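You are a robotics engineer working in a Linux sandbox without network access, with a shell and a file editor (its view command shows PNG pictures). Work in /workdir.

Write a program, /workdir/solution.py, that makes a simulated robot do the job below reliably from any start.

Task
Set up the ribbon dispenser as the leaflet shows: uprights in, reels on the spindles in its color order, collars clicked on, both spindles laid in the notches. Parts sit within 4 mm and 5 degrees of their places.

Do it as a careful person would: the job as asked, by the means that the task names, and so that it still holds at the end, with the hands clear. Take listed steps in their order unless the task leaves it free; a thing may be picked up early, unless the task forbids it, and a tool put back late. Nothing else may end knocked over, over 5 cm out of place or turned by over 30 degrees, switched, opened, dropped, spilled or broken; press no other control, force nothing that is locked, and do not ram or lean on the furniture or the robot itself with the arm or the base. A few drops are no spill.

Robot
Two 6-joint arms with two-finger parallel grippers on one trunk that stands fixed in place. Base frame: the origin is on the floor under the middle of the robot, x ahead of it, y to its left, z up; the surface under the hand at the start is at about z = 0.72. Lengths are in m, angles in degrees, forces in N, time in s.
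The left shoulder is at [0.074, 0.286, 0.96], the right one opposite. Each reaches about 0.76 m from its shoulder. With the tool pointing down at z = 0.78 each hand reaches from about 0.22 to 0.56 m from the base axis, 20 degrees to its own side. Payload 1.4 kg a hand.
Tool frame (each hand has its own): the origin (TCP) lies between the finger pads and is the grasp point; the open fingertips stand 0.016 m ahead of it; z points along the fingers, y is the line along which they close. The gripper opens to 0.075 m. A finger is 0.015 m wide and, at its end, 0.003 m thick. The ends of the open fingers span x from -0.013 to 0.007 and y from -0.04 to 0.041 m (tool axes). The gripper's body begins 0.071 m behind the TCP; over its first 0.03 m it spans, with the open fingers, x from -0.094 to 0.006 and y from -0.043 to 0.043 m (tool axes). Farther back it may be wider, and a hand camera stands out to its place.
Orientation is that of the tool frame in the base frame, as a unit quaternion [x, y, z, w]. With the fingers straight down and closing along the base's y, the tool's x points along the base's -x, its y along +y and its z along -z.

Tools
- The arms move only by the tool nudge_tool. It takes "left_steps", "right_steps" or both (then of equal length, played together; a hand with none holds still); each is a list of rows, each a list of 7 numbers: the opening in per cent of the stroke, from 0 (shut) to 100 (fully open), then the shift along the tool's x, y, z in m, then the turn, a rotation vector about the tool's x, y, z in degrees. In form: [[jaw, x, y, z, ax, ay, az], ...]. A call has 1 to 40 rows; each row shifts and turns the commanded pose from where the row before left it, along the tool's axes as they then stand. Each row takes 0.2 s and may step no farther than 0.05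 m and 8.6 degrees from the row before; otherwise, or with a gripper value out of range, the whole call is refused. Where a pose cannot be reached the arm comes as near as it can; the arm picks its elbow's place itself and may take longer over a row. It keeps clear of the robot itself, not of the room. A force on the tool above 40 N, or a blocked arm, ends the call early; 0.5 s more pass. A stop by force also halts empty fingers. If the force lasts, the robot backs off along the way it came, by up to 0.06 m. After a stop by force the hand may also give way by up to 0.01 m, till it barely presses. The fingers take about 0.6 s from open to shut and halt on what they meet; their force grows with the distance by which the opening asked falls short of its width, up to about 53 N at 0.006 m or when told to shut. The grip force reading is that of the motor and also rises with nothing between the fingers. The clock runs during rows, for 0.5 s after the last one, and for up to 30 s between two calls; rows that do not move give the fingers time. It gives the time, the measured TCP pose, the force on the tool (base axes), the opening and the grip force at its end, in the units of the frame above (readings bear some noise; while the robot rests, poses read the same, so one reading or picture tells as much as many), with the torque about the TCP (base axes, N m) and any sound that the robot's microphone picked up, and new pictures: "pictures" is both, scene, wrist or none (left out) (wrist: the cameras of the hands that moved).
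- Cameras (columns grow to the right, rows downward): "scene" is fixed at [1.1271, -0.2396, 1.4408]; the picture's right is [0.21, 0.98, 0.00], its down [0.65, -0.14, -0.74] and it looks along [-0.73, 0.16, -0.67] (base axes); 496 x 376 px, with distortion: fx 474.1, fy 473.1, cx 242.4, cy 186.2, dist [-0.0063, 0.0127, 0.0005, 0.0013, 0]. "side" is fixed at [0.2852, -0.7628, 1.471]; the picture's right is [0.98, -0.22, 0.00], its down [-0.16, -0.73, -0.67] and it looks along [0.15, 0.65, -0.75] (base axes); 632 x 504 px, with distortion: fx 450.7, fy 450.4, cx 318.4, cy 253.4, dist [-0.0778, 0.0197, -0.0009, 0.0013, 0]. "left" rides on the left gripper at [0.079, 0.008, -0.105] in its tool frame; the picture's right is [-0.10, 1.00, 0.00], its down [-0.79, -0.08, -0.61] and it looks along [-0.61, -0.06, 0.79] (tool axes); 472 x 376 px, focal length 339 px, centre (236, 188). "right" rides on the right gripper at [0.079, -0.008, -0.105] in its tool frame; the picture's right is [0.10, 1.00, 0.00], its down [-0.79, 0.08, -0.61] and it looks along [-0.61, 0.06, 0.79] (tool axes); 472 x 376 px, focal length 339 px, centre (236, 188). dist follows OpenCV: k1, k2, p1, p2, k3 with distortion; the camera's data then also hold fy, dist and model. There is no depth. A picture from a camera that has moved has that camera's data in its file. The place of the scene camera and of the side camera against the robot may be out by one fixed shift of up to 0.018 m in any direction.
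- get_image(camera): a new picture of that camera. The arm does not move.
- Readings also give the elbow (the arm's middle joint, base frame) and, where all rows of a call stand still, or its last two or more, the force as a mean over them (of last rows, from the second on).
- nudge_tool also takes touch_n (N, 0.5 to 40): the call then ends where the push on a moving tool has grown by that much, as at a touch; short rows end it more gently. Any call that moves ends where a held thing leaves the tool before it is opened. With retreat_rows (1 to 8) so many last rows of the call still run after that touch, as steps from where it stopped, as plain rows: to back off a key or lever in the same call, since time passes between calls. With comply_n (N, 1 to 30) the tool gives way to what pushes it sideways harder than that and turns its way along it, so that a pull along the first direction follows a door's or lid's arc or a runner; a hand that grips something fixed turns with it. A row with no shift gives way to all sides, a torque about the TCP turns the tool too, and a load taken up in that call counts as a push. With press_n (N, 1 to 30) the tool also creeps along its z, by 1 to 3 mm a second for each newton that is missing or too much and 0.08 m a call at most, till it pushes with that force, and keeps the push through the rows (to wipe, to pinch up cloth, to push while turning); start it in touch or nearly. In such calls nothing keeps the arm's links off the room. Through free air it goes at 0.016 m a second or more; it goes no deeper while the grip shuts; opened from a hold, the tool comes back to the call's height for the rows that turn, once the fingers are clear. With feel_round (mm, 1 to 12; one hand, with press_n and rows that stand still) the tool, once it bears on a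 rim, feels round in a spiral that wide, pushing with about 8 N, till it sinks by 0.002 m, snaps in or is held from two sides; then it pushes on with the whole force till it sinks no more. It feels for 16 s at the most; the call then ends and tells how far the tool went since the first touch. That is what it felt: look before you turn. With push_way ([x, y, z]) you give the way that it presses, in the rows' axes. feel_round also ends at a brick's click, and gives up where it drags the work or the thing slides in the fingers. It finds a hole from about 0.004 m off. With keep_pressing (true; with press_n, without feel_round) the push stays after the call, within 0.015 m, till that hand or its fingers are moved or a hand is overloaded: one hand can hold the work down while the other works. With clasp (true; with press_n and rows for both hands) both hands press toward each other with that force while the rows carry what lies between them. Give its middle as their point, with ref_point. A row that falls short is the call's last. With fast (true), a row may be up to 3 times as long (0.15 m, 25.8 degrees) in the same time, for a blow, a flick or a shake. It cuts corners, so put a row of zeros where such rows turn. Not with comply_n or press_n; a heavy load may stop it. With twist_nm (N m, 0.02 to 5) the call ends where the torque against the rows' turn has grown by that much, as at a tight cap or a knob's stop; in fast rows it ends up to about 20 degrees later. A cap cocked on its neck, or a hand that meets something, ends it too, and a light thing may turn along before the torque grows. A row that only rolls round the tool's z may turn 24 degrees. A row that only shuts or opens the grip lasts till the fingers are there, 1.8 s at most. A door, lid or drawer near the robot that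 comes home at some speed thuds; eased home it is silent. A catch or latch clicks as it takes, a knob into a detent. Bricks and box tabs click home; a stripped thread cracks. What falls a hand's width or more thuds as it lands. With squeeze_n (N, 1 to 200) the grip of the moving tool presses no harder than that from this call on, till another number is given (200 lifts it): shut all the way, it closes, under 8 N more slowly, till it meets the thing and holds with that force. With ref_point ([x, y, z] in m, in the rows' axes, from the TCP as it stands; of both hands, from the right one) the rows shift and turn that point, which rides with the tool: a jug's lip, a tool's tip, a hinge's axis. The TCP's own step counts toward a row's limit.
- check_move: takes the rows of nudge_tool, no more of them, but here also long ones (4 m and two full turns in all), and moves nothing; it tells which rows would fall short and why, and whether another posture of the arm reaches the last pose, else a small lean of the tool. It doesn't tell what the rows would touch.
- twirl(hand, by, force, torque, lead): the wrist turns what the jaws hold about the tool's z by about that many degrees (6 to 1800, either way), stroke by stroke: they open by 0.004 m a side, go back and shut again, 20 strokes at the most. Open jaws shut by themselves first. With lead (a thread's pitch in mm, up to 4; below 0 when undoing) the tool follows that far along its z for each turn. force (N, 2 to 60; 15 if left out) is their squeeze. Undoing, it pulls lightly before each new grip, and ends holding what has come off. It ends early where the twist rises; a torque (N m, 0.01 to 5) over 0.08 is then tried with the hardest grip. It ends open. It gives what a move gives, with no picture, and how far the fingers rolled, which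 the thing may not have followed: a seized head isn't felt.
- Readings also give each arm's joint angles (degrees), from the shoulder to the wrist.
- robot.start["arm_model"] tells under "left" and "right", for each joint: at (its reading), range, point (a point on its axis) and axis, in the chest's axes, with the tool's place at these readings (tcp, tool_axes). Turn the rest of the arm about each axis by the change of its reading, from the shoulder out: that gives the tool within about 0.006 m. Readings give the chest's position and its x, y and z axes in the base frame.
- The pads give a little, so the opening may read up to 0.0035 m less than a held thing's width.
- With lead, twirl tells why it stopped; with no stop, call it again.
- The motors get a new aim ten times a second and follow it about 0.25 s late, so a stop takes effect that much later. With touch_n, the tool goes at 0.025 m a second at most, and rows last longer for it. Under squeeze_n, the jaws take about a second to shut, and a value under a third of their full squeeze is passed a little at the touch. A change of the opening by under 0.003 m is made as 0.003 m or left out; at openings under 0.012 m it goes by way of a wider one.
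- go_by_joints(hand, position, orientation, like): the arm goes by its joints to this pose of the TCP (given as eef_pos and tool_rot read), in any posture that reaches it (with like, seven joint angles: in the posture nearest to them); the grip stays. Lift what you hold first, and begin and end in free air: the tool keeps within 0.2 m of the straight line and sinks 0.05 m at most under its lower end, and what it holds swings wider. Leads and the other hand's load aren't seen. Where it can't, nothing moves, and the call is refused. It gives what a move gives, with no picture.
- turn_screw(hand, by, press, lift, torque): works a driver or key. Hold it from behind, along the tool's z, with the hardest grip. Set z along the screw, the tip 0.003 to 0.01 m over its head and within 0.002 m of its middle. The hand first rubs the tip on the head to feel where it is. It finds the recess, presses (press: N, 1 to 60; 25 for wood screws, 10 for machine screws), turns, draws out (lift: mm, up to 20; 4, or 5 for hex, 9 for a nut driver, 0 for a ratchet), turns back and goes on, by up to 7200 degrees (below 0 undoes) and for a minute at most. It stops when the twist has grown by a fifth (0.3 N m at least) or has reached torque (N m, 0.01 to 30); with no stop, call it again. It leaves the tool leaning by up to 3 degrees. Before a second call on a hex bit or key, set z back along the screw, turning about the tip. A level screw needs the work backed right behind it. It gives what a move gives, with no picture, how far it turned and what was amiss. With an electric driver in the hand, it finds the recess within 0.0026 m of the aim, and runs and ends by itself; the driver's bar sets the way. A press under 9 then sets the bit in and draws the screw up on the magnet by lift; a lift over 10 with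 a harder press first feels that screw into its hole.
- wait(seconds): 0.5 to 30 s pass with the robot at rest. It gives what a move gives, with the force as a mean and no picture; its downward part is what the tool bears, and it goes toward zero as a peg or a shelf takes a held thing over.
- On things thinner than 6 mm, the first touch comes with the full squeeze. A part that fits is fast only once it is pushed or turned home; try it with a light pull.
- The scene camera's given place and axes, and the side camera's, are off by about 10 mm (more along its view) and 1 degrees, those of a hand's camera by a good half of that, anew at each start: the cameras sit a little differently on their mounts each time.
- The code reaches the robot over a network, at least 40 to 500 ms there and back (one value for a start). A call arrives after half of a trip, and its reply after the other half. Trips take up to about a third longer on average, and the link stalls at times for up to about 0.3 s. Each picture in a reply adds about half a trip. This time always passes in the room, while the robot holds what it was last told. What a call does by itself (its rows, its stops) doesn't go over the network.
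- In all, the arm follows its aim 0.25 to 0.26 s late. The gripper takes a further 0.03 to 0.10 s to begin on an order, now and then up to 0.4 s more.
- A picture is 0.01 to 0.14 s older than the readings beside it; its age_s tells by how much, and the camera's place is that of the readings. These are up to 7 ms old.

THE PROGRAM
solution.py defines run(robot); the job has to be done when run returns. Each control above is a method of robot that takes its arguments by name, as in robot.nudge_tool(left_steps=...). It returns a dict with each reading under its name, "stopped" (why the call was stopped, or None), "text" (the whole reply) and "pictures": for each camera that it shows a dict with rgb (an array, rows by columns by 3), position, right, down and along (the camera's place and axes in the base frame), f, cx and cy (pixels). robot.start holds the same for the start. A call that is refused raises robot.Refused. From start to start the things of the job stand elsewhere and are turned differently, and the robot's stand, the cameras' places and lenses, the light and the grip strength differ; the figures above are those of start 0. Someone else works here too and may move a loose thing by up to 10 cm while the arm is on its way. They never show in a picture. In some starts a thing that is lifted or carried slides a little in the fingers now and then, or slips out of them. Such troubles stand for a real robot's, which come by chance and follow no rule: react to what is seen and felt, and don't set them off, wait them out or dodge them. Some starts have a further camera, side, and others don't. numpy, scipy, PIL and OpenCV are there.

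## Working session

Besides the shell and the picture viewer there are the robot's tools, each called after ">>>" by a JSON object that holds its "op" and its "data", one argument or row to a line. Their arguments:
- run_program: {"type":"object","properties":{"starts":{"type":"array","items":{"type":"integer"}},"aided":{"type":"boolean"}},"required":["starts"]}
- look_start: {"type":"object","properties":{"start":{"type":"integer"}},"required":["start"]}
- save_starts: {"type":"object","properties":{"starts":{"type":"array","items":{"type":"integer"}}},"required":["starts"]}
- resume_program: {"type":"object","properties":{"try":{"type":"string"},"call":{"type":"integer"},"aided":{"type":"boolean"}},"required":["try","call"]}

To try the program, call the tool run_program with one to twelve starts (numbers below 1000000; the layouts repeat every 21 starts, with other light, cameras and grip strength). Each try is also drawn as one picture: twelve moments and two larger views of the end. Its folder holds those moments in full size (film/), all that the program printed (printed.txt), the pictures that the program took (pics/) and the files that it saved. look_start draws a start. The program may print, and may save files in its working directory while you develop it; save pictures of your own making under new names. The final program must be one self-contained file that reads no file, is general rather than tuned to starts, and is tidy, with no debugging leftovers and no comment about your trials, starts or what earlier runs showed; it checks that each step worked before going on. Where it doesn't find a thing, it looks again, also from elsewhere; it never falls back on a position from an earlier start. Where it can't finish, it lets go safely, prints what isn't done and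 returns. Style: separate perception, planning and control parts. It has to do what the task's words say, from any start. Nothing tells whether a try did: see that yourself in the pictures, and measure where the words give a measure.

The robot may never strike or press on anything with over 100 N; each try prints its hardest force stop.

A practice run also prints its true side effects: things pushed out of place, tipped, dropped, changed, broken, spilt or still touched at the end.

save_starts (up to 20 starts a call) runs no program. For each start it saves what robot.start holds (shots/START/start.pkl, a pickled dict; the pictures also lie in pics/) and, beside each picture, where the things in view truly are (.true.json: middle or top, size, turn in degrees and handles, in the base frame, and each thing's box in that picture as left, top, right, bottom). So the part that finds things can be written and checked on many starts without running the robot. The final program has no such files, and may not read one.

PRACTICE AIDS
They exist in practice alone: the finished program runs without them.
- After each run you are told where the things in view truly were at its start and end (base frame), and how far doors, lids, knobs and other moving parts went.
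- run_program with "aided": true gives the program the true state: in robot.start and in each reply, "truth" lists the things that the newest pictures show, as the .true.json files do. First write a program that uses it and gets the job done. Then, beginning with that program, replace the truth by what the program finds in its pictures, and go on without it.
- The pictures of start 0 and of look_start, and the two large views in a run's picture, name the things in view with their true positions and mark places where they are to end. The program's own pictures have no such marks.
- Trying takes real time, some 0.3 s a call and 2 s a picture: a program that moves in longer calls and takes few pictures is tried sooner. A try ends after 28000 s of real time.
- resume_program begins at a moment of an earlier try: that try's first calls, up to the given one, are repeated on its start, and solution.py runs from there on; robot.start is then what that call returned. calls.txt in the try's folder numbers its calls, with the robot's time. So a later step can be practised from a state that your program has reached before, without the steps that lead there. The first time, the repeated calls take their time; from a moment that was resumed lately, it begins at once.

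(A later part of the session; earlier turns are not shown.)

```bash
cd /workdir && cat src/d_world.py src/dev.py
```

```text
# ======================================================================================================================
# Perception: what is known of the room
# ======================================================================================================================

class Room:
    """The space that is taken by whatever stands on the table and is not of the kit. Where the table has not been seen
    to be bare, the space over it counts as taken up to the height TALLEST. The work area is that in which the kit was
    laid out."""

    CELL, TALLEST, NEAREST_EDGE, FARTHEST_EDGE = 0.01, 0.29, 0.24, 0.35
    CORNER = np.array([-0.1, -0.85, TABLE])
    CELLS = (115, 171, 50)

    def __init__(self):
        self.points = self.CORNER + self.CELL * np.stack(np.indices(self.CELLS, np.float32), axis=-1)
        self.floor = self.points[:, :, 0]
        self.work_area = np.zeros(self.CELLS[:2], np.uint8)
        self.set_bare(np.zeros(self.CELLS[:2], bool))

    def set_bare(self, bare, base=None):
        """Take in where the table is bare. What is as wide as a leaflet behind the base is the kit's, and leans back."""
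        ahead, aside = self.floor[..., 0], self.floor[0, :, 1]
        edge = np.where(bare, ahead, np.inf).min(axis=0)
        covered = ~bare & (ahead > np.where(edge < self.FARTHEST_EDGE, edge, 0).clip(min=self.NEAREST_EDGE))
        heights = covered * self.TALLEST
        if base is not None:
            fronts = ndimage.grey_opening(np.where(covered & (ahead > base[0]), ahead, 2).min(axis=0), 25)
            behind = np.abs(aside - base[1]).argmin()
            runs, _ = ndimage.label(np.abs(fronts - fronts[behind]) < 0.035)
            leaflet = runs == runs[behind]
            if abs(leaflet.sum() * self.CELL - LEAFLET_WIDTH) < 0.07:
                heights[:, leaflet] = np.clip((ahead - fronts + self.CELL) * LEAFLET_SLOPE, 0, self.TALLEST)[:, leaflet]
        taken = self.points[..., 2] - TABLE + 1e-6 < heights[..., None]
        depth = np.where(taken, 0.5 - ndimage.distance_transform_edt(taken), ndimage.distance_transform_edt(~taken) - 0.5)
        self.bare, self.distances = bare & (heights == 0), depth * self.CELL

    def set_work_area(self, points):
        cells = np.rint((points - self.CORNER)[:, 1::-1] / self.CELL).astype(np.int32)
        cv2.fillConvexPoly(self.work_area, cv2.convexHull(cells), 1)

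    def distance(self, points):
        cells = np.moveaxis((points - self.CORNER) / self.CELL, -1, 0)
        return ndimage.map_coordinates(self.distances, cells, order=1, mode="nearest")


class World:
    """The arms, the cameras and the parts, kept up to date from readings and pictures."""

    # The share of a part's edges that may be found by chance, and that which has to be found for it to count as seen.
    CHANCE_SHARE = 0.42
    LEAST_SHARE = {"reel": 0.62, "base": 0.62, "stand": 0.6, "upright": 0.5, "collar": 0.55, "spindle": 0.55}

    def __init__(self, start):
        self.estimate = Estimate()
        self.arms = [Arm(hand, start, self.estimate) for hand in HANDS]
        self.fixed_cameras = {name: Placed(self.estimate, given_pose(picture), spread(12, 1.2))
                              for name, picture in start["pictures"].items() if name not in HANDS}
        self.room, self.table_tones = Room(), {}
        shapes = (BASE, STAND, STAND, UPRIGHT, UPRIGHT, COLLAR, COLLAR, SPINDLE, SPINDLE)
        self.reels = {colour: Thing(self.estimate, colour + " reel", WHITE_REEL if colour == "white" else REEL)
                      for colour in LABEL_TINTS}
        self.kit = list(self.reels.values()) + [Thing(self.estimate, shape.kind, shape) for shape in shapes]
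        self.rack = Thing(self.estimate, "rack", RACK)

    @property
    def things(self):
        """All whose places are known."""
        return [thing for thing in self.kit + [self.rack] if thing.known()]

    def all(self, kind):
        return [thing for thing in self.kit if thing.shape.kind == kind]

    def lost(self):
        return [thing for thing in self.kit if thing.lost]

    def on(self, parent):
        return [thing for thing in self.kit if thing.parent is parent and not thing.lost]

    def reels_on(self, spindle):
        return sorted((thing for thing in self.on(spindle) if thing.shape.kind == "reel"), key=lambda reel: reel.local[2, 3])

    def place_rack(self):
        """Uprights that stand side by side stand in their rack."""
        first, second = self.all("upright")
        if first.known() and second.known() and abs(norm(first.middle() - second.middle()) - RACK_PITCH) < 0.01:
            self.rack.place(shift((second.middle() - first.middle()) / 2 - RACK_FLOOR * Z) @ first.pose(), spread(1, 1))

    def other(self, arm):
        return self.arms[arm is self.arms[0]]

    def read(self, reply):
        """Take in a reply's readings; returns its pictures as views."""
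        if "left_eef_pos" in reply:
            for arm in self.arms:
                arm.read(reply)
        cameras = {**self.fixed_cameras, **dict(zip(HANDS, self.arms))}
        return [View(picture, cameras[name], self.arms) for name, picture in (reply.get("pictures") or {}).items()]

    def screens(self, eye, point, radius, but=()):
        """The solids, of the trunk and of the parts, that may stand between an eye and a ball."""
        sight, solids = point - eye, [[box(*corners) for corners in TRUNK]]
        for thing in self.things:
            way = thing.middle() - eye
            along = np.clip(way @ sight / (sight @ sight), 0, 1)
            if thing not in but and norm(way - along * sight) < thing.shape.radius + along * radius:
                solids.append(thing.solids())
        return np.concatenate(solids)

    def fit(self, view, thing, slack=0.0):
        """Fit a part to a view, near where it is expected; slack is a covariance by which it may have moved."""
        pose, camera = thing.pose(), view.pose()
        jacobian = adjoint(inverse(pose)) @ (thing.jacobian() - view.jacobian())
        screens = self.screens(camera[:3, 3], thing.middle(), thing.shape.radius, [thing]) @ camera
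        cov = jacobian @ self.estimate.cov @ jacobian.T + slack
        return EdgeFit(view, thing.shape, inverse(camera) @ pose, cov, screens), jacobian

    def take_fit(self, reel, fit):
        """Update from a fit of a reel that was made without regard to where the reel was expected."""
        step, noise = fit.measurement()
        residual = twist_between(inverse(fit.view.pose()) @ reel.pose(), fit.prior @ from_twist(step))
        jacobian = adjoint(inverse(reel.pose())) @ (reel.jacobian() - fit.view.jacobian())
        noise = noise + np.diag(spread(1, [1, 1, 90]) ** 2)
        if residual @ np.linalg.solve(jacobian @ self.estimate.cov @ jacobian.T + noise, residual) < 6 ** 2:
            self.estimate.update(jacobian, residual, noise)

    def recall(self, view):
        """Get ready to work on an earlier view, in which its arm had another drift."""
        if view.stance:
            view.camera.fade_drift(0.2)

    def likeness(self, view, tone):
        """How much each pixel of a view has a certain tone rather than that of the wood, from 0 to 1."""
        tones = view.tones - self.table_tones[view.camera]
        odds = {name: np.exp(-0.5 * np.sum(((tones - np.float32(TONES[name][0])) / np.float32(TONES[name][1])) ** 2, axis=2))
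                for name in {tone, "table", "base" if tone in LABEL_TINTS else "table"}}
        return odds[tone] / (sum(odds.values()) + 0.02)

    def trace(self, views, spindle, cov):
        """Find a spindle near where it is expected: a full one by its ribbons, a bare one by its stripe."""
        sights = []
        for view in views:
            screens = self.screens(view.pose()[:3, 3], spindle.middle(), SPINDLE.radius, [spindle] + self.on(spindle))
            marks = [(1.4 * self.likeness(view, reel.tone), ribbon_pairs(level))
                     for level, reel in enumerate(self.reels_on(spindle))] or [(-view.warmth / 0.15, stripe_pairs())]
            sights += [(view, *mark, screens) for mark in marks]
        return trace_spindle(sights, spindle.pose(), cov)

    def track(self, view, thing, slacks=()):
        """Update a part from a view. True if it shows there, False if it should but does not, else None. While a
        spindle is being filled, what shows in its place on it vouches for it."""
        middle = transform(inverse(view.pose()), thing.middle())
        if angle_between(middle, Z) - np.arcsin(min(1.0, thing.shape.radius / norm(middle))) > 42 * DEG:
            return None
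        if lies_bare(thing) or is_full(thing):
            method = self.track_ribbons if is_full(thing) else self.track_stripe
            seen = method(view, thing) if slacks and view.stance else None
        else:
            seen = self.track_edges(view, thing, slacks)
        thing.misses += seen is False
        vouches = thing.parent in self.all("spindle") and not is_full(thing.parent) and norm(thing.local[:2, 3]) < ROD_RADIUS
        for part in [thing, thing.parent][:1 + vouches] if seen else ():
            part.misses, part.confirmed = 0, True
        return seen

    def track_stripe(self, view, spindle):
        """Only a view from the side that shows both ends of a spindle tells where it lies along its axis."""
        ends = transform(spindle.pose(), np.outer([-0.015, SPINDLE_LENGTH + 0.015], Z))
        sight = unit(spindle.middle() - view.pose()[:3, 3])
        whole = view.shows(view.pixels(ends[None])).all() and abs(sight @ spindle.pose()[:3, 2]) < 0.65
        heading = shift(spindle.middle()) @ turn(Z, np.arctan2(*spindle.pose()[[1, 0], 2]))
        pose, share = self.trace([view], spindle, slack_about(spindle, heading, [12 * whole, 12, 0], [0, 0, 8]))
        if share is None or share < self.LEAST_SHARE["spindle"]:
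            return None if share is None else False
        spindle.local = pose
        return True

    def track_ribbons(self, view, spindle):
        """The ribbons tell roughly where a full spindle is, and its edges tell the rest."""
        slacks = self.slacks(spindle)
        (_, unmoved), (pose, share) = (self.trace([view], spindle, cov) for cov in (0.2 * slacks[0], slacks[-1]))
        if share is None or share < self.LEAST_SHARE["spindle"]:
            return None if share is None or share > self.CHANCE_SHARE else False
        if share > (unmoved or 0) + 0.1:
            spindle.correct(twist_between(spindle.pose(), pose))
            spindle.loosen(slacks[0])
        self.track_edges(view, spindle, slacks[:1])
        return True

    def track_edges(self, view, thing, slacks):
        fit, jacobian = self.fit(view, thing)
        if fit.amount < 22:
            return None
        absent, moved = fit.share < self.CHANCE_SHARE or fit.surprise() > 6, 0.0
        for slack in slacks:
            expected = fit.surprise() < 4
            if fit.share < 0.85 or not expected:
                wider, _ = self.fit(view, thing, slack)
                if wider.amount >= 22 and wider.share > fit.share + (0.1 if expected else -0.02):
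                    fit, moved = wider, slack
        if fit.share < self.LEAST_SHARE[thing.shape.kind] or fit.surprise() > 6:
            return False if absent else None
        thing.loosen(moved)
        self.estimate.update(jacobian, *fit.measurement())
        return True

    def around(self, *things):
        """The given parts, those that they rest on and those that rest on them."""
        return [other for other in self.things
                if any(other.rests_on(thing) or thing.rests_on(other) for thing in things if thing)]

    def shake(self, spindle):
        """Reels sit loosely on a spindle: after a move they lie anew on it, and it in the one that a hand holds."""
        reels = self.reels_on(spindle)
        for reel in reels:
            reel.place(shift(reel.local[2, 3] * Z), spread([2, 2, 1], 0.7), spindle)
            reel.confirmed = True
        if reels and spindle.parent in self.arms:
            spindle.loosen(slack_about(spindle, spindle.parent.pose(), 2, 1.5))

    def slacks(self, thing):
        """The ways in which a part may have moved unseen, from the lesser to the greater."""
        if thing.parent in self.arms:
            return [slack_about(thing, thing.parent.pose(), [mm, 0.2, mm], [0.5, 1.5 * mm, 0.5])
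                    for mm in (1.5, 5, 10)[:3 - thing.confirmed]]
        if thing.parent:
            sigmas = [thing.sigmas, 3 * thing.sigmas] + [thing.sigmas + spread(3, 2)] * (not thing.confirmed)
            return [np.diag(np.square(sigma)) for sigma in sigmas]
        return [table_slack(thing, 3, 2), table_slack(thing, 12, 8)]

    def watch(self, view, *subjects):
        """Update the world from a view: first from the parts that serve as landmarks, then from the subjects, what they
        rest on and what rests on them. Tells whether the last subject showed. A hand's camera sees
        a flat or thin part that it holds edge on, and so can't tell how it lies."""
        eye, watched, sightings = view.pose()[:3, 3], self.around(*subjects), {}
        for thing in sorted(self.things, key=lambda thing: norm(thing.middle() - eye)):
            if thing.shape.kind in ("reel", "base", "stand") and thing.parent is None and thing not in watched:
                self.track(view, thing, [table_slack(thing, 3, 2)])
        for thing in sorted(watched, key=lambda thing: sum(thing.rests_on(other) for other in watched + self.arms)):
            if not (thing.parent is view.camera and thing.shape in (UPRIGHT, SPINDLE)):
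                sightings[thing] = self.track(view, thing, self.slacks(thing))
        return sightings.get(subjects[-1]) if subjects else None


def lies_loose(thing):
    return thing.shape.kind in ("reel", "collar", "spindle") and thing.parent is None


def is_full(thing):
    return FULL_SPINDLE_GRIP in thing.grips


def lies_bare(thing):
    return thing.grips is SPINDLE.grips and thing.parent is None


def lying_pose(thing, point, yaw):
    """The pose of a part that lies on the table with its middle over a point."""
    pose = shift([point[0], point[1], TABLE]) @ turn(Z, yaw)
    if is_full(thing):
        return pose @ shift((REEL_RADIUS - REEL_BORE + ROD_RADIUS) * Z) @ turn(Y, np.pi / 2) @ shift(-SPINDLE.middle)
    return pose @ ON_ITS_SIDE if thing.shape is SPINDLE else pose


def slack_about(thing, frame, mm, degrees):
    """The covariance, in a part's frame, of a motion that is given in another frame."""
    lever = adjoint(inverse(thing.pose()) @ frame)
    return lever @ np.diag(spread(mm, degrees) ** 2) @ lever.T


def table_slack(thing, mm, degrees):
    """The covariance of a part that may have slid on the table."""
    return slack_about(thing, shift(thing.middle()), [mm, mm, 0], [0, 0, degrees])




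# ---- dev hooks ----
import pickle, time, traceback, os
np.set_printoptions(precision=1, suppress=True, linewidth=200)
LOG = open(os.environ.get('DEVLOG', 'dev.txt'), 'w', buffering=1)
def log(*a): print(*a, file=LOG)
class Spy:
    def __init__(s, robot):
        s.r = robot; s.start = robot.start; s.Refused = robot.Refused; s.n = 0; s.truth = robot.start.get('truth'); s.t0 = time.time(); s.spent = 0
        s.f = open(os.environ.get('DEVPKL', 'calls.pkl'), 'wb'); s.dump('start', {}, robot.start)
    def dump(s, name, k, r):
        r = dict(r); r['pictures'] = {c: dict(p, rgb=cv2.imencode('.png', p['rgb'], [cv2.IMWRITE_PNG_COMPRESSION, 1])[1]) for c, p in (r.get('pictures') or {}).items()}
        pickle.dump((name, k, r), s.f); s.f.flush()
    def __getattr__(s, name):
        def call(**k):
            t = time.time(); r = getattr(s.r, name)(**k); s.spent += time.time() - t; s.n += 1; s.dump(name, k, r); s.truth = r.get('truth', s.truth)
            h = k.get('hand') or ('left' if 'left_steps' in k else 'right')
            if 'clock' in r:
                known = ('left', 'right', 'chest', 'clock', 'truth')
                extra = [l for l in r['text'].split('\n') if l and not l.startswith(known)]
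                log('#%d' % s.n, 't%.0f' % r['clock'], h[0], name[:2], len(k.get(h + '_steps', ())), np.array(r[h + '_eef_pos']) * 1e3, 'F', np.array(r[h + '_ft_force']), 'w%.1f' % (r[h + '_width'] * 1e3), 'g%.0f' % r[h + '_grip_force'], 'PIC' if r.get('pictures') else '', *[e[:200] for e in extra])
            else: log('#%d' % s.n, name, k)
            return r
        return call
SPY = None
def wrap(cls, name, after=None, before=None):
    f = getattr(cls, name) if cls else globals()[name]
    def g(*a, **k):
        if before: before(*a, **k)
        t = time.time(); r = f(*a, **k)
        if after: after(r, time.time() - t, *a, **k)
        return r
    if cls: setattr(cls, name, g)
    else: globals()[name] = g
FITS = []; OVER = open(os.environ.get('DEVFIT', 'fits.pkl'), 'wb')
wrap(World, 'fit', lambda r, dt, *a: FITS.append(r[0]))
TR = []
wrap(None, 'trace_spindle', lambda r, dt, *a: TR.append(r[1]))
wrap(Overview, 'evidence', lambda r, dt, o, t: log('  EVID', t.name, t.middle() * 1e3, '%.2f' % r, true_error(t)))
wrap(Lookout, 'make_sure_of', None, lambda l, t: log('SURE?', t.name, t.misses, t.confirmed))
wrap(Thing, 'lose', None, lambda t: log('LOST', t.name))
wrap(Worker, 'bring', lambda r, dt, w, t, g=None: log('DONE', t.name, g and twist_between(g.seat @ shift(t.shape.middle), t.local @ shift(t.shape.middle)) / spread(1, 1)))
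def true_error(thing):
    c = [t for t in SPY.truth or [] if t['name'].endswith(thing.shape.kind)]
    if not c: return ''
    t = min(c, key=lambda t: norm(t['centre'] - thing.middle())); d = (thing.middle() - t['centre']) * 1e3
    return 'err%s tilt%d/%.0f' % (d, t['tilt'], angle_between(thing.pose()[:3, 2], Z) / DEG) if norm(d) < 40 else ''
def _tb(w, view, thing, *a): FITS.clear(); TR.clear(); thing._was = thing.middle(), thing.pose()
def _ta(r, dt, w, view, thing, slacks=()):
    if r is None: return
    if TR: return log('    trace', thing.name, r, *['%.2f' % (t or 0) for t in TR], 'moved', (thing.middle() - thing._was[0]) * 1e3, true_error(thing))
    f = max(FITS, key=lambda f: f.share)
    pickle.dump((getattr(view, 'n', -1), getattr(view, 'cam', ''), thing.name, r, f.pixels), OVER); OVER.flush()
    mv = (thing.middle() - thing._was[0]) * 1e3
    if len(slacks) != 1 or not r or norm(mv) > 2: log('    see', thing.name, r, ' '.join('%.2f(%.1f)' % (f.share, f.surprise()) for f in FITS), 'n%d' % f.amount, 'moved', mv, '%.1fd' % (angle_between(thing.pose()[:3, 2], thing._was[1][:3, 2]) / DEG), true_error(thing))
wrap(World, 'track', _ta, _tb)
def _rd(r, dt, w, reply):
    for v, c in zip(r, reply.get('pictures') or {}): v.n, v.cam = SPY.n, c
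wrap(World, 'read', _rd)
def pitch_of(g): return np.arctan2(g[0, 2], -g[2, 2]) / DEG
wrap(None, 'plan_move', lambda m, dt, w, thing, goal, *a: log('  PLAN', m.thing.name, 'w%.0f' % (m.grip.width * 1e3), 'at', m.thing.middle() * 1e3, '%.2f' % m.score, '%.1fs' % dt, *((m.arm.hand, 'pitch %.0f' % pitch_of(m.grasp), 'h%.0f' % (m.grasp[2, 3] * 1e3), 'direct' if m.goal is goal else m.goal.pose()[:3, 3] * 1e3) if m.arm else ())))
wrap(None, 'plan_route', lambda r, dt, *a: log('  route', len(r), '%.1fs' % dt, r[-1] / DEG) if dt > 1 or len(r) > 4 else 0)
wrap(Hand, 'learn', None, lambda h, tool, p: log('      lack', (transform(tool, p) - transform(h.arm.pose(), p)) * 1e3))
def print(*a, file=None, _p=print):
    if file or a[0] != 'Setback:': _p(*a, file=file)
    if file is None: _p('PRINT', *a, file=LOG)
_run = globals().get('run')
def run(robot):
    global SPY
    SPY = Spy(robot)
    try: (globals().get('main') or _run)(SPY)
    except Exception: log("\n".join(l for l in traceback.format_exc().splitlines()[-16:] if "^^" not in l)); print('CRASH', traceback.format_exc().splitlines()[-1])
    log('END calls', SPY.n, 'real %.0f' % (time.time() - SPY.t0), 'in calls %.0f' % SPY.spent)
wrap(Worker, 'lower', lambda r, dt, w, t, g, tool, floor: log('  BLOCKED') if not r and floor > -0.03 else 0)
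wrap(Goal, 'height_of', lambda r, dt, g, t: log('  HEIGHT', t.name, (transform(t.pose(), g.lead) - transform(g.pose(), g.lead) - g.entry * Z) * 1e3))
```

```bash
cd /workdir && cat src/g_control.py src/h_work.py src/i_job.py
```

```text
# ======================================================================================================================
# Control
# ======================================================================================================================

class Hand:
    """Drives one arm and its gripper. Poses are true ones; trim is what the command adds to them against friction."""

    STIFFNESS = np.array([100, 100, 100, 50, 20, 20])

    def __init__(self, robot, world, arm):
        self.robot, self.world, self.arm = robot, world, arm
        self.command, self.opening, self.trim = arm.stance.tool, STROKE, np.eye(4)
        self.snaps = 0

    def hold_still(self):
        """Make the present pose the commanded one, so that the command is known."""
        tool, posture = self.arm.stance.tool, self.arm.stance.posture
        self.world.read(self.robot.go_by_joints(hand=self.arm.hand, position=tool[:3, 3].tolist(),
                                                orientation=Rotation.from_matrix(tool[:3, :3]).as_quat().tolist(),
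                                                like=np.insert(posture / DEG, 2, 0).tolist()))
        self.command = tool

    def send(self, poses, look=False, **options):
        """Command one pose a row, as the motors would read it; returns the hand camera's view if it is to look."""
        rows = []
        for pose in poses + poses[-1:] * look:
            step, self.command = twist_between(self.command, pose), pose
            rows.append([100 * self.opening / STROKE] + (step / spread(1 / MM, 1)).tolist())
        for first in range(0, len(rows), 40):
            pictures = "wrist" if look and first + 40 >= len(rows) else "none"
            reply = self.robot.nudge_tool(**{self.arm.hand + "_steps": rows[first:first + 40]}, pictures=pictures, **options)
            views = self.world.read(reply)
            self.snaps += any(line.startswith("heard") and ("snap" in line or "click" in line)
                              for line in reply["text"].splitlines())
            if reply["stopped"] or "out of reach" in reply["text"]:
                self.command, self.trim = self.arm.stance.tool, np.eye(4)
                raise Failure(f"the {self.arm.hand} hand was stopped" if reply["stopped"] else "a pose was out of reach")
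            self.check_grip()
        return views[0] if look else None

    def grips(self, thing):
        return abs(self.arm.stance.opening - thing.grip.width + 1.5 * MM) < 4.5 * MM

    def check_grip(self):
        for thing in self.world.on(self.arm):
            if not self.grips(thing):
                raise Failure(f"the {thing.name} is not between the fingers")

    def follow(self, path, step, look):
        """Go along a dense path of poses, gently off and on, by at most `step` a row."""
        turned = np.arccos(np.clip((np.sum(path[1:, :3, :3] * path[:-1, :3, :3], axis=(1, 2)) - 1) / 2, -1, 1))
        effort = np.maximum(norm(np.diff(path[:, :3, 3], axis=0)), turned * 0.27) / step
        effort = np.r_[0, np.cumsum(effort + 1e-9)]
        count = np.arange(int(effort[-1]) + (3 if effort[-1] > 1 else 1)) + 1
        speeds = np.minimum(np.minimum(count / 2, count[::-1] / 3), 1)
        poses = []
        for place in np.interp(np.cumsum(speeds) / speeds.sum() * effort[-1], effort, np.arange(len(path))):
            index = min(int(place), len(path) - 2)
            poses.append(path[index] @ from_twist((place - index) * twist_between(path[index], path[index + 1])))
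        return self.send(poses, look)

    def travel(self, tool, opening=None, look=False):
        """Go to a pose by a way that touches nothing."""
        model, opening = self.arm.model, self.opening if opening is None else opening
        route = plan_route(self.world, self.arm, model.solve(tool, np.inf), max(opening, self.arm.stance.opening))
        postures = np.concatenate([np.linspace(a, b, 30) for a, b in zip(route, route[1:])])
        first = np.nan_to_num(model.solve(self.command) - route[0])
        postures += np.linspace(first, self.arm.reading_for(tool) - route[-1], len(postures))
        self.opening, self.trim = opening, np.eye(4)
        return self.follow(np.r_[[self.command], model.tool(postures)], 0.03, look)

    def command_for(self, tool, force=None):
        """The command that holds the tool at a pose while it pushes with a force."""
        posture = self.arm.reading_for(tool @ self.trim, self.arm.stance.slack)
        if force is not None:
            frames = self.arm.model.frames(posture)
            axes = np.einsum("jab,jb->ja", frames[:6, :3, :3], self.arm.model.axes)
            posture = posture + np.cross(axes, frames[6, :3, 3] - frames[:6, :3, 3]) @ force / self.STIFFNESS
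        return self.arm.model.tool(posture)

    def glide(self, tool, step=0.012, look=False, force=None):
        """Go straight to a pose."""
        return self.follow(np.array([self.command, self.command_for(tool, force)]), step, look)

    def learn(self, tool, point):
        """Trim the command by what a point of the tool lacks of its place in a pose; returns how much that was."""
        lever = shift(point)
        error = twist_between(self.arm.pose() @ lever, tool @ lever)
        trim = twist_between(lever, self.trim @ lever) + 0.55 * error
        self.trim = lever @ from_twist(np.clip(trim, -spread(10, 2), spread(10, 2))) @ inverse(lever)
        return norm(error[:3])

    def settle(self, tool, point=0 * Z, tolerance=1 * MM, tries=10):
        """Go straight to a pose, and correct till a point of the tool is in its place; the tolerance grows by and by."""
        for attempt in range(tries):
            self.glide(tool, 0.008)
            if self.learn(tool, point) < tolerance * (1 + attempt / 8):
                return

    def press(self, tool, force):
        """Push straight down toward a pose, and trim the command by how far the tool has strayed sideways."""
        self.glide(tool, 0.007, force=-force * Z)
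        self.learn(shift((self.arm.pose() - tool)[2, 3] * Z) @ tool, 0 * Z)

    def set_opening(self, opening, squeeze=200, look=False):
        self.opening = opening
        return self.send([self.command] * 2, look, squeeze_n=squeeze)

    def back_off(self, tool):
        """Go straight to a pose, if it is within reach."""
        if leeway(self.arm, self.arm.model.solve(tool)) > -3 * DEG:
            self.trim = np.eye(4)
            self.glide(tool)

    def park(self):
        if norm((self.arm.stance.posture - PARKED) * JOINT_LEVERS) > 0.04:
            self.travel(self.arm.model.tool(PARKED))


# ======================================================================================================================
# Control: looking round
# ======================================================================================================================

class Lookout:
    """Moves the cameras, to find parts and to make sure of them."""

    def __init__(self, robot, world, hands):
        self.robot, self.world, self.hands = robot, world, hands

    def make_room_for(self, arm):
        """Park the other arm; if this one is in its way, it goes first."""
        try:
            self.hands[self.world.other(arm)].park()
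        except NoWay:
            self.hands[arm].park()
            self.hands[self.world.other(arm)].park()

    def park_both(self):
        lower = min(self.world.arms, key=lambda arm: arm.pose()[2, 3])
        self.make_room_for(lower)
        self.hands[lower].park()

    def picture(self, camera):
        return self.world.read(self.robot.get_image(camera=camera))[0]

    def look_at(self, arm, point, distance, things=(), elevation=30 * DEG, across=0 * Z, ahead=()):
        """Have a free hand's camera look at a point; returns its view, or the scene camera's if it finds no place."""
        tool = plan_look(self.world, arm, point, distance, elevation, across, things, ahead)
        try:
            return self.picture("scene") if tool is None else self.hands[arm].travel(tool, STROKE, look=True)
        except NoWay:
            return self.picture("scene")

    def look_round(self, points, distance, things=(), elevation=60 * DEG, across=0 * Z):
        """Views of some points from both hands, first from the nearer one."""
        for arm in sorted(self.world.arms, key=lambda arm: norm(points - arm.model.root).min()):
            self.make_room_for(arm)
            for point in points[norm((points - arm.model.root)[:, :2]) < 0.75]:
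                view = self.look_at(arm, point, distance, things, elevation, across)
                self.world.watch(view, *things)
                yield view

    def survey(self):
        """Look over the whole table, and find the kit and what else stands there."""
        world = self.world
        self.park_both()
        fixed, views = [self.picture(name) for name in world.fixed_cameras], []
        for arm, hand in self.hands.items():
            views += [hand.travel(arm.model.tool(posture), look=True) for posture in SURVEY]
            hand.park()
        calibrate(world, views + fixed)
        overview = Overview(world, views + fixed)
        self.find_lost(overview, but=SPINDLE)
        world.place_rack()
        base = world.all("base")[0]
        world.room.set_bare(overview.bare_table(), None if base.lost else base.middle())
        self.find_lost(overview)
        self.search()
        world.room.set_work_area(np.array([thing.middle() for thing in world.kit]))

    def find_lost(self, overview, but=None):
        for thing in self.world.lost():
            if thing.shape is not but:
                overview.find(thing, [(goal.seat, goal.play, goal.parent) for goal in free_seats(self.world, thing)])

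    def search(self):
        """Find the lost parts: near where they were last, else anywhere on the table."""
        for thing in self.world.lost():
            if thing.lost and thing.last_seen is not None:
                spot = np.r_[thing.last_seen[:2], TABLE]
                self.find_lost(Overview(self.world, list(self.look_round(spot + [0.05 * X, -0.05 * X], 0.36))))
        for distance, elevation in ((0.34, 70 * DEG), (0.42, 40 * DEG)):
            if self.world.lost():
                self.find_lost(Overview(self.world, list(self.look_round(SEARCH_POINTS, distance, (), elevation))))
        if self.world.lost():
            raise Failure("cannot find the " + ", the ".join(thing.name for thing in self.world.lost()))

    def make_sure_of(self, thing):
        """Look at a part till it shows where it is supposed to be; if it does not, it is lost."""
        thing.confirmed = False
        distance, across = 0.22 + thing.shape.radius, thing.pose()[:3, 2] * [1, 1, 0]
        for elevation in (35 * DEG, 65 * DEG)[::1 if thing.parent else -1]:
            if any(thing.confirmed for _ in self.look_round(thing.middle()[None], distance, [thing], elevation, across)):
                return
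        thing.lose()

    def clear_doubts(self):
        """Make sure of all parts that have not shown where they should have. What is on a spindle stays on it."""
        for thing in self.world.kit:
            doubted = thing.misses >= 2 and thing.parent not in self.world.all("spindle")
            if thing.known() and (doubted or not thing.confirmed):
                self.make_sure_of(thing)
        self.search()


# ======================================================================================================================
# Control: handling parts
# ======================================================================================================================

class Worker:
    """Picks parts up and puts them in place."""

    def __init__(self, robot):
        self.world = World(robot.start)
        self.hands = {arm: Hand(robot, self.world, arm) for arm in self.world.arms}
        self.lookout = Lookout(robot, self.world, self.hands)

    def approach(self, move):
        """Bring a hand up to a part, and see on the way that the part is still there."""
        thing, hand, watch, planned = move.thing, self.hands[move.arm], self.world.watch, move.tool()
        self.lookout.make_room_for(move.arm)
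        from_afar = watch(hand.travel(way_out(planned, 0.06), move.grip.opening(GRASP_GAP), look=True), thing)
        seen = watch(hand.glide(way_out(planned, 0.035), look=True), thing)
        if (from_afar if seen is None else seen) is False or norm(move.tool()[:3, 3] - planned[:3, 3]) > 8 * MM:
            thing.confirmed = False
            raise Failure(f"the {thing.name} is not where it was")
        hand.learn(way_out(planned, 0.035), 0 * Z)
        hand.settle(way_out(move.tool(), 0.02), tries=1)

    def drag(self, move):
        """Slide a disc over the table, with the shut fingertips in its bore."""
        disc, hand = move.thing, self.hands[move.arm]
        self.approach(move)
        hand.settle(shift(8 * MM * Z) @ move.tool(), tolerance=1.5 * MM)
        hand.press(move.tool(), 3)
        start, way = move.tool(), (move.goal.pose() - disc.pose())[:3, 3]
        disc.place(move.goal.pose(), spread([8, 8, 0.1], 0.1))
        for share in np.linspace(0, 1, 2 + int(norm(way) / 0.02))[1:]:
            hand.press(shift(share * way) @ start, 3)
        hand.glide(shift(0.012 * Z + way) @ start)
        self.world.watch(hand.glide(way_out(shift(way) @ start, 0.06), look=True), disc)

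    def pick(self, move):
        thing, arm, hand = move.thing, move.arm, self.hands[move.arm]
        self.approach(move)
        hand.settle(way_out(move.tool(), 0.008), tries=1)
        hand.settle(move.tool(), tolerance=1.3 * MM)
        hand.set_opening(0.0, move.grip.squeeze)
        thing.grip = move.grip
        offset = twist_between(arm.pose(), move.tool()) * [1, 0, 1, 0, 1, 0]
        lift = 0.04 + 0.02 * (thing.parent is not None)
        thing.place(from_twist(offset) @ inverse(move.grasp), spread(0.3, 0.4), arm)
        thing.loosen(slack_about(thing, arm.pose(), [1.2, 0, 1.2], [0, 1.5, 0]))
        thing.loosen(np.diag(spread([0, 0, 3], 0) ** 2) * (thing.grips is SPINDLE.grips))
        self.world.shake(thing)
        hand.check_grip()
        self.world.watch(hand.glide(shift(lift * Z) @ arm.pose(), 0.008, look=True), thing)

    def rate_goal(self, thing, goal):
        return rate_grasps(self.world, thing.parent, thing, goal, thing.grip, inverse(thing.local)[None], strict=False)[0]

    def carry(self, thing, goal):
        """Carry a held part to just over its goal. Returns the tool's pose as a function of the part's height."""
        hand, scores = self.hands[thing.parent], self.rate_goal(thing, goal)
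        if not np.isfinite(scores.max()):
            raise Failure(f"the {thing.name} cannot be put in its place as it is held")
        symmetry = thing.shape.symmetries[scores.argmax()]

        def tool(height):
            return shift(height * Z) @ goal.pose() @ symmetry @ inverse(thing.local)

        view = hand.travel(tool(goal.entry + 0.02), look=True)
        self.world.shake(thing)
        self.world.watch(view, goal.parent, thing)
        hand.learn(tool(goal.entry + 0.02), thing.local[:3, 3])
        return tool

    def release(self, thing, goal):
        """Open the fingers and draw back; returns the hand's view from there."""
        arm, hand = thing.parent, self.hands[thing.parent]
        thing.place(goal.seat, goal.play, goal.parent)
        self.world.shake(thing)
        hand.set_opening(thing.grip.opening(goal.gap))
        hand.trim = np.eye(4)
        return hand.glide(way_out(arm.pose(), 0.06), look=True)

    def set_down(self, thing, goal):
        hand, tool = self.hands[thing.parent], self.carry(thing, goal)
        hand.settle(tool(6 * MM), tries=1)
        hand.glide(tool(-1 * MM), 0.004)
        view = self.release(thing, goal)
        thing.loosen(table_slack(thing, 2, 2))
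        self.world.watch(view, thing)

    def lower(self, thing, goal, tool, floor):
        """Push a held part gently down for as long as it sinks; tells whether it got down to a height, the floor."""
        heights, sway = [np.inf] * 3 + [goal.height_of(thing)], goal.pose()[:3, :3] @ goal.sway * (floor > 0)
        while floor < heights[-1] < heights[-4 if sway.any() else -2] - 1 * MM:
            aside = shift(sway * (-1) ** len(heights) * min(len(heights) / 4, 2))
            self.hands[thing.parent].glide(aside @ tool(heights[-1] - 4 * MM), 0.003, force=-3.5 * Z)
            heights.append(goal.height_of(thing))
        return heights[-1] <= floor

    def enter(self, thing, goal):
        """Carry a held part to its goal and get it started there, with the other hand's camera looking on from the
        side. Returns the tool's pose as a function of the part's height."""
        arm, hand, helper = thing.parent, self.hands[thing.parent], self.world.other(thing.parent)
        tool = self.carry(thing, goal)
        mouth = transform(goal.pose(), goal.lead) + (goal.entry + 0.03) * Z
        depth = max(mouth[2] - TABLE - 0.1, 0)
        view = self.lookout.look_at(helper, mouth - 0.7 * depth * Z, 0.24 + 0.9 * depth, [goal.parent, thing],
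                                    across=unit(np.cross(arm.pose()[:3, 1], Z)), ahead=[tool(0), way_out(tool(0), 0.06)])
        for attempt in range(6):
            self.world.watch(view, goal.parent, thing)
            if any(other.misses >= 2 for other in self.world.kit if goal.parent.rests_on(other) and other.parent is None):
                raise Failure(f"the {goal.parent.name} is not where it was")
            aside = turn(Z, 2.4 * attempt) @ shift(0.4 * max(attempt - 1, 0) * MM * X) @ turn(Z, -2.4 * attempt)
            hand.settle(aside @ tool(goal.entry + 4 * MM), transform(thing.local, goal.lead), goal.tolerance)
            hand.glide(aside @ tool(goal.entry - 3 * MM), 0.003)
            hand.glide(aside @ tool(goal.entry - 4 * MM), 0.003, force=-2 * Z)
            if self.lower(thing, goal, lambda height: aside @ tool(height), goal.entry - goal.started):
                return tool
            self.world.watch(hand.glide(tool(goal.entry + 0.014), 0.006, look=True), goal.parent, thing)
            view = self.lookout.picture(helper.hand)
        raise Failure(f"the {thing.name} does not go in")

    def insert(self, thing, goal):
        """Put a held part in its goal, press it home and see how it sits there."""
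        arm, hand = thing.parent, self.hands[thing.parent]
        snaps, tool = hand.snaps, self.enter(thing, goal)
        hand.press(tool(0), min(goal.force, 3))
        if goal.force:
            self.lower(thing, goal, tool, -0.03)
            hand.press(tool(min(goal.height_of(thing), 0)), goal.force)
            hand.glide(tool(goal.height_of(thing)))
        self.world.watch(self.release(thing, goal), goal.parent, thing)
        if goal.snaps and hand.snaps == snaps and thing.confirmed:
            self.snap_on(thing, hand)
        self.world.watch(self.lookout.picture(self.world.other(arm).hand), goal.parent, thing)

    def snap_on(self, collar, hand):
        """Push a collar down its spindle, with a fingertip on each side of the pin, till it is heard to snap."""
        snaps, axes = hand.snaps, shift(-hand.arm.pose()[:3, 3]) @ hand.arm.pose()
        low, high = sorted(transform(axes, FINGER_OUTLINE[3:5] * [1, 0, 1]), key=lambda corner: corner[2])
        contact = low + (high - low) * [0.3, 0.3, 0]

        def tool(height):
            return shift(transform(collar.pose(), COLLAR_HEIGHT * Z) - contact + height * Z) @ axes

        for hardest in (28, 32, 32):
            hand.settle(tool(0.024), tolerance=1.5 * MM)
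            hand.set_opening(2 * PIN_RADIUS + 6 * MM)
            hand.settle(tool(4 * MM))
            for force in itertools.takewhile(lambda _: hand.snaps == snaps, range(4, hardest + 1, 4)):
                hand.press(tool(0), force)
            hand.trim = np.eye(4)
            hand.glide(tool(2 * MM), 0.007)
            hand.set_opening(collar.grip.opening(GRASP_GAP))
            self.world.watch(hand.glide(way_out(tool(0), 0.05), look=True), collar.parent, collar)
            if hand.snaps > snaps:
                return
        print("A collar took the full push without a click.")

    def free_hands(self):
        """After a failure, take the hands away from the work, and put down what they still hold."""
        for arm, hand in self.hands.items():
            for thing in self.world.on(arm):
                if not hand.grips(thing):
                    thing.lose()
        for arm, hand in self.hands.items():
            for thing in self.world.on(arm):
                hand.back_off(shift(0.03 * Z) @ arm.pose())
                self.lookout.make_room_for(arm)
                places = [] if thing.shape.kind in ("reel", "collar") else free_seats(self.world, thing)
                for place in itertools.chain(free_places(self.world, thing), places):
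                    if np.isfinite(self.rate_goal(thing, place).max()):
                        return (self.insert if place.parent else self.set_down)(thing, place)
                raise Failure(f"there is no place to put the {thing.name} down")
        for arm, hand in self.hands.items():
            if hand.opening == 0:
                hand.set_opening(min(arm.stance.opening + 0.015, STROKE))
                hand.back_off(way_out(arm.pose(), 0.05))

    def make(self, move):
        if move.grip not in move.thing.grips:
            return self.drag(move)
        self.pick(move)
        return (self.insert if move.goal.parent else self.set_down)(move.thing, move.goal)

    def bring(self, thing, goal=None):
        """Get a part into its goal and see it sit there, or (None) within easy reach; try again after failures."""
        failures = []
        for _ in range(14):
            try:
                self.free_hands()
                self.lookout.clear_doubts()
                if goal.holds(thing) if goal else thing not in hard_to_reach(self.world):
                    return
                self.make(plan_move(self.world, thing, goal, len(failures)))
            except Failure as failure:
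                failures.append(str(failure))
                print("Setback:", failure)
                if failures.count(failures[-1]) >= 4:
                    raise
        raise Failure(f"the {thing.name} does not come to sit in its place")


# ======================================================================================================================
# The job
# ======================================================================================================================

def put_uprights_in(worker, _):
    world = worker.world
    for thing in hard_to_reach(world):
        worker.bring(thing)
    base, uprights = world.all("base")[0], sorted(world.all("upright"), key=lambda upright: upright.middle()[0])
    for goal in sorted((slot_goal(base, end) for end in (1, -1)), key=lambda goal: goal.pose()[1, 3] - goal.pose()[0, 3]):
        worker.bring(max(uprights, key=lambda upright: (goal.holds(upright), upright.parent is None)), goal)


def put_reels_on(worker, spindles):
    world = worker.world
    for spindle, colours in zip(spindles, COLOUR_ORDER):
        if spindle.parent is None:
            worker.bring(spindle, min(free_seats(world, spindle), key=lambda goal: goal.pose()[0, 3]))
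        for level, colour in enumerate(colours):
            worker.bring(world.reels[colour], rod_goal(spindle, level))


def click_collars_on(worker, spindles):
    for spindle, collar in zip(spindles, worker.world.all("collar")):
        worker.bring(collar, collar_goal(spindle))
        spindle.grips = [FULL_SPINDLE_GRIP]


def lay_spindles_in(worker, spindles):
    """Lay both spindles in, then make sure that laying the second has left the first in its place."""
    for spindle, row in 2 * list(zip(spindles, (1, -1))):
        spindle.confirmed = False
        worker.bring(spindle, notch_goal(worker.world.all("base")[0], row))


STAGES = {"uprights in": put_uprights_in, "reels on the spindles": put_reels_on,
          "collars clicked on": click_collars_on, "spindles laid in the notches": lay_spindles_in}


def run(robot):
    worker, left_to_do = Worker(robot), list(STAGES)
    try:
        for hand in worker.hands.values():
            hand.hold_still()
        worker.lookout.survey()
        spindles = sorted(worker.world.all("spindle"), key=lambda spindle: spindle.middle()[0])
        for name, stage in STAGES.items():
            stage(worker, spindles)
            left_to_do.remove(name)
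    except Failure as failure:
        print(f"Stopped, because {failure}. Not done: {'; '.join(left_to_do)}.")
    for withdraw in (worker.free_hands, worker.lookout.park_both):
        try:
            withdraw()
        except Failure as failure:
            print(f"Could not withdraw, because {failure}.")
    if not left_to_do:
        print("The dispenser is set up.")
```

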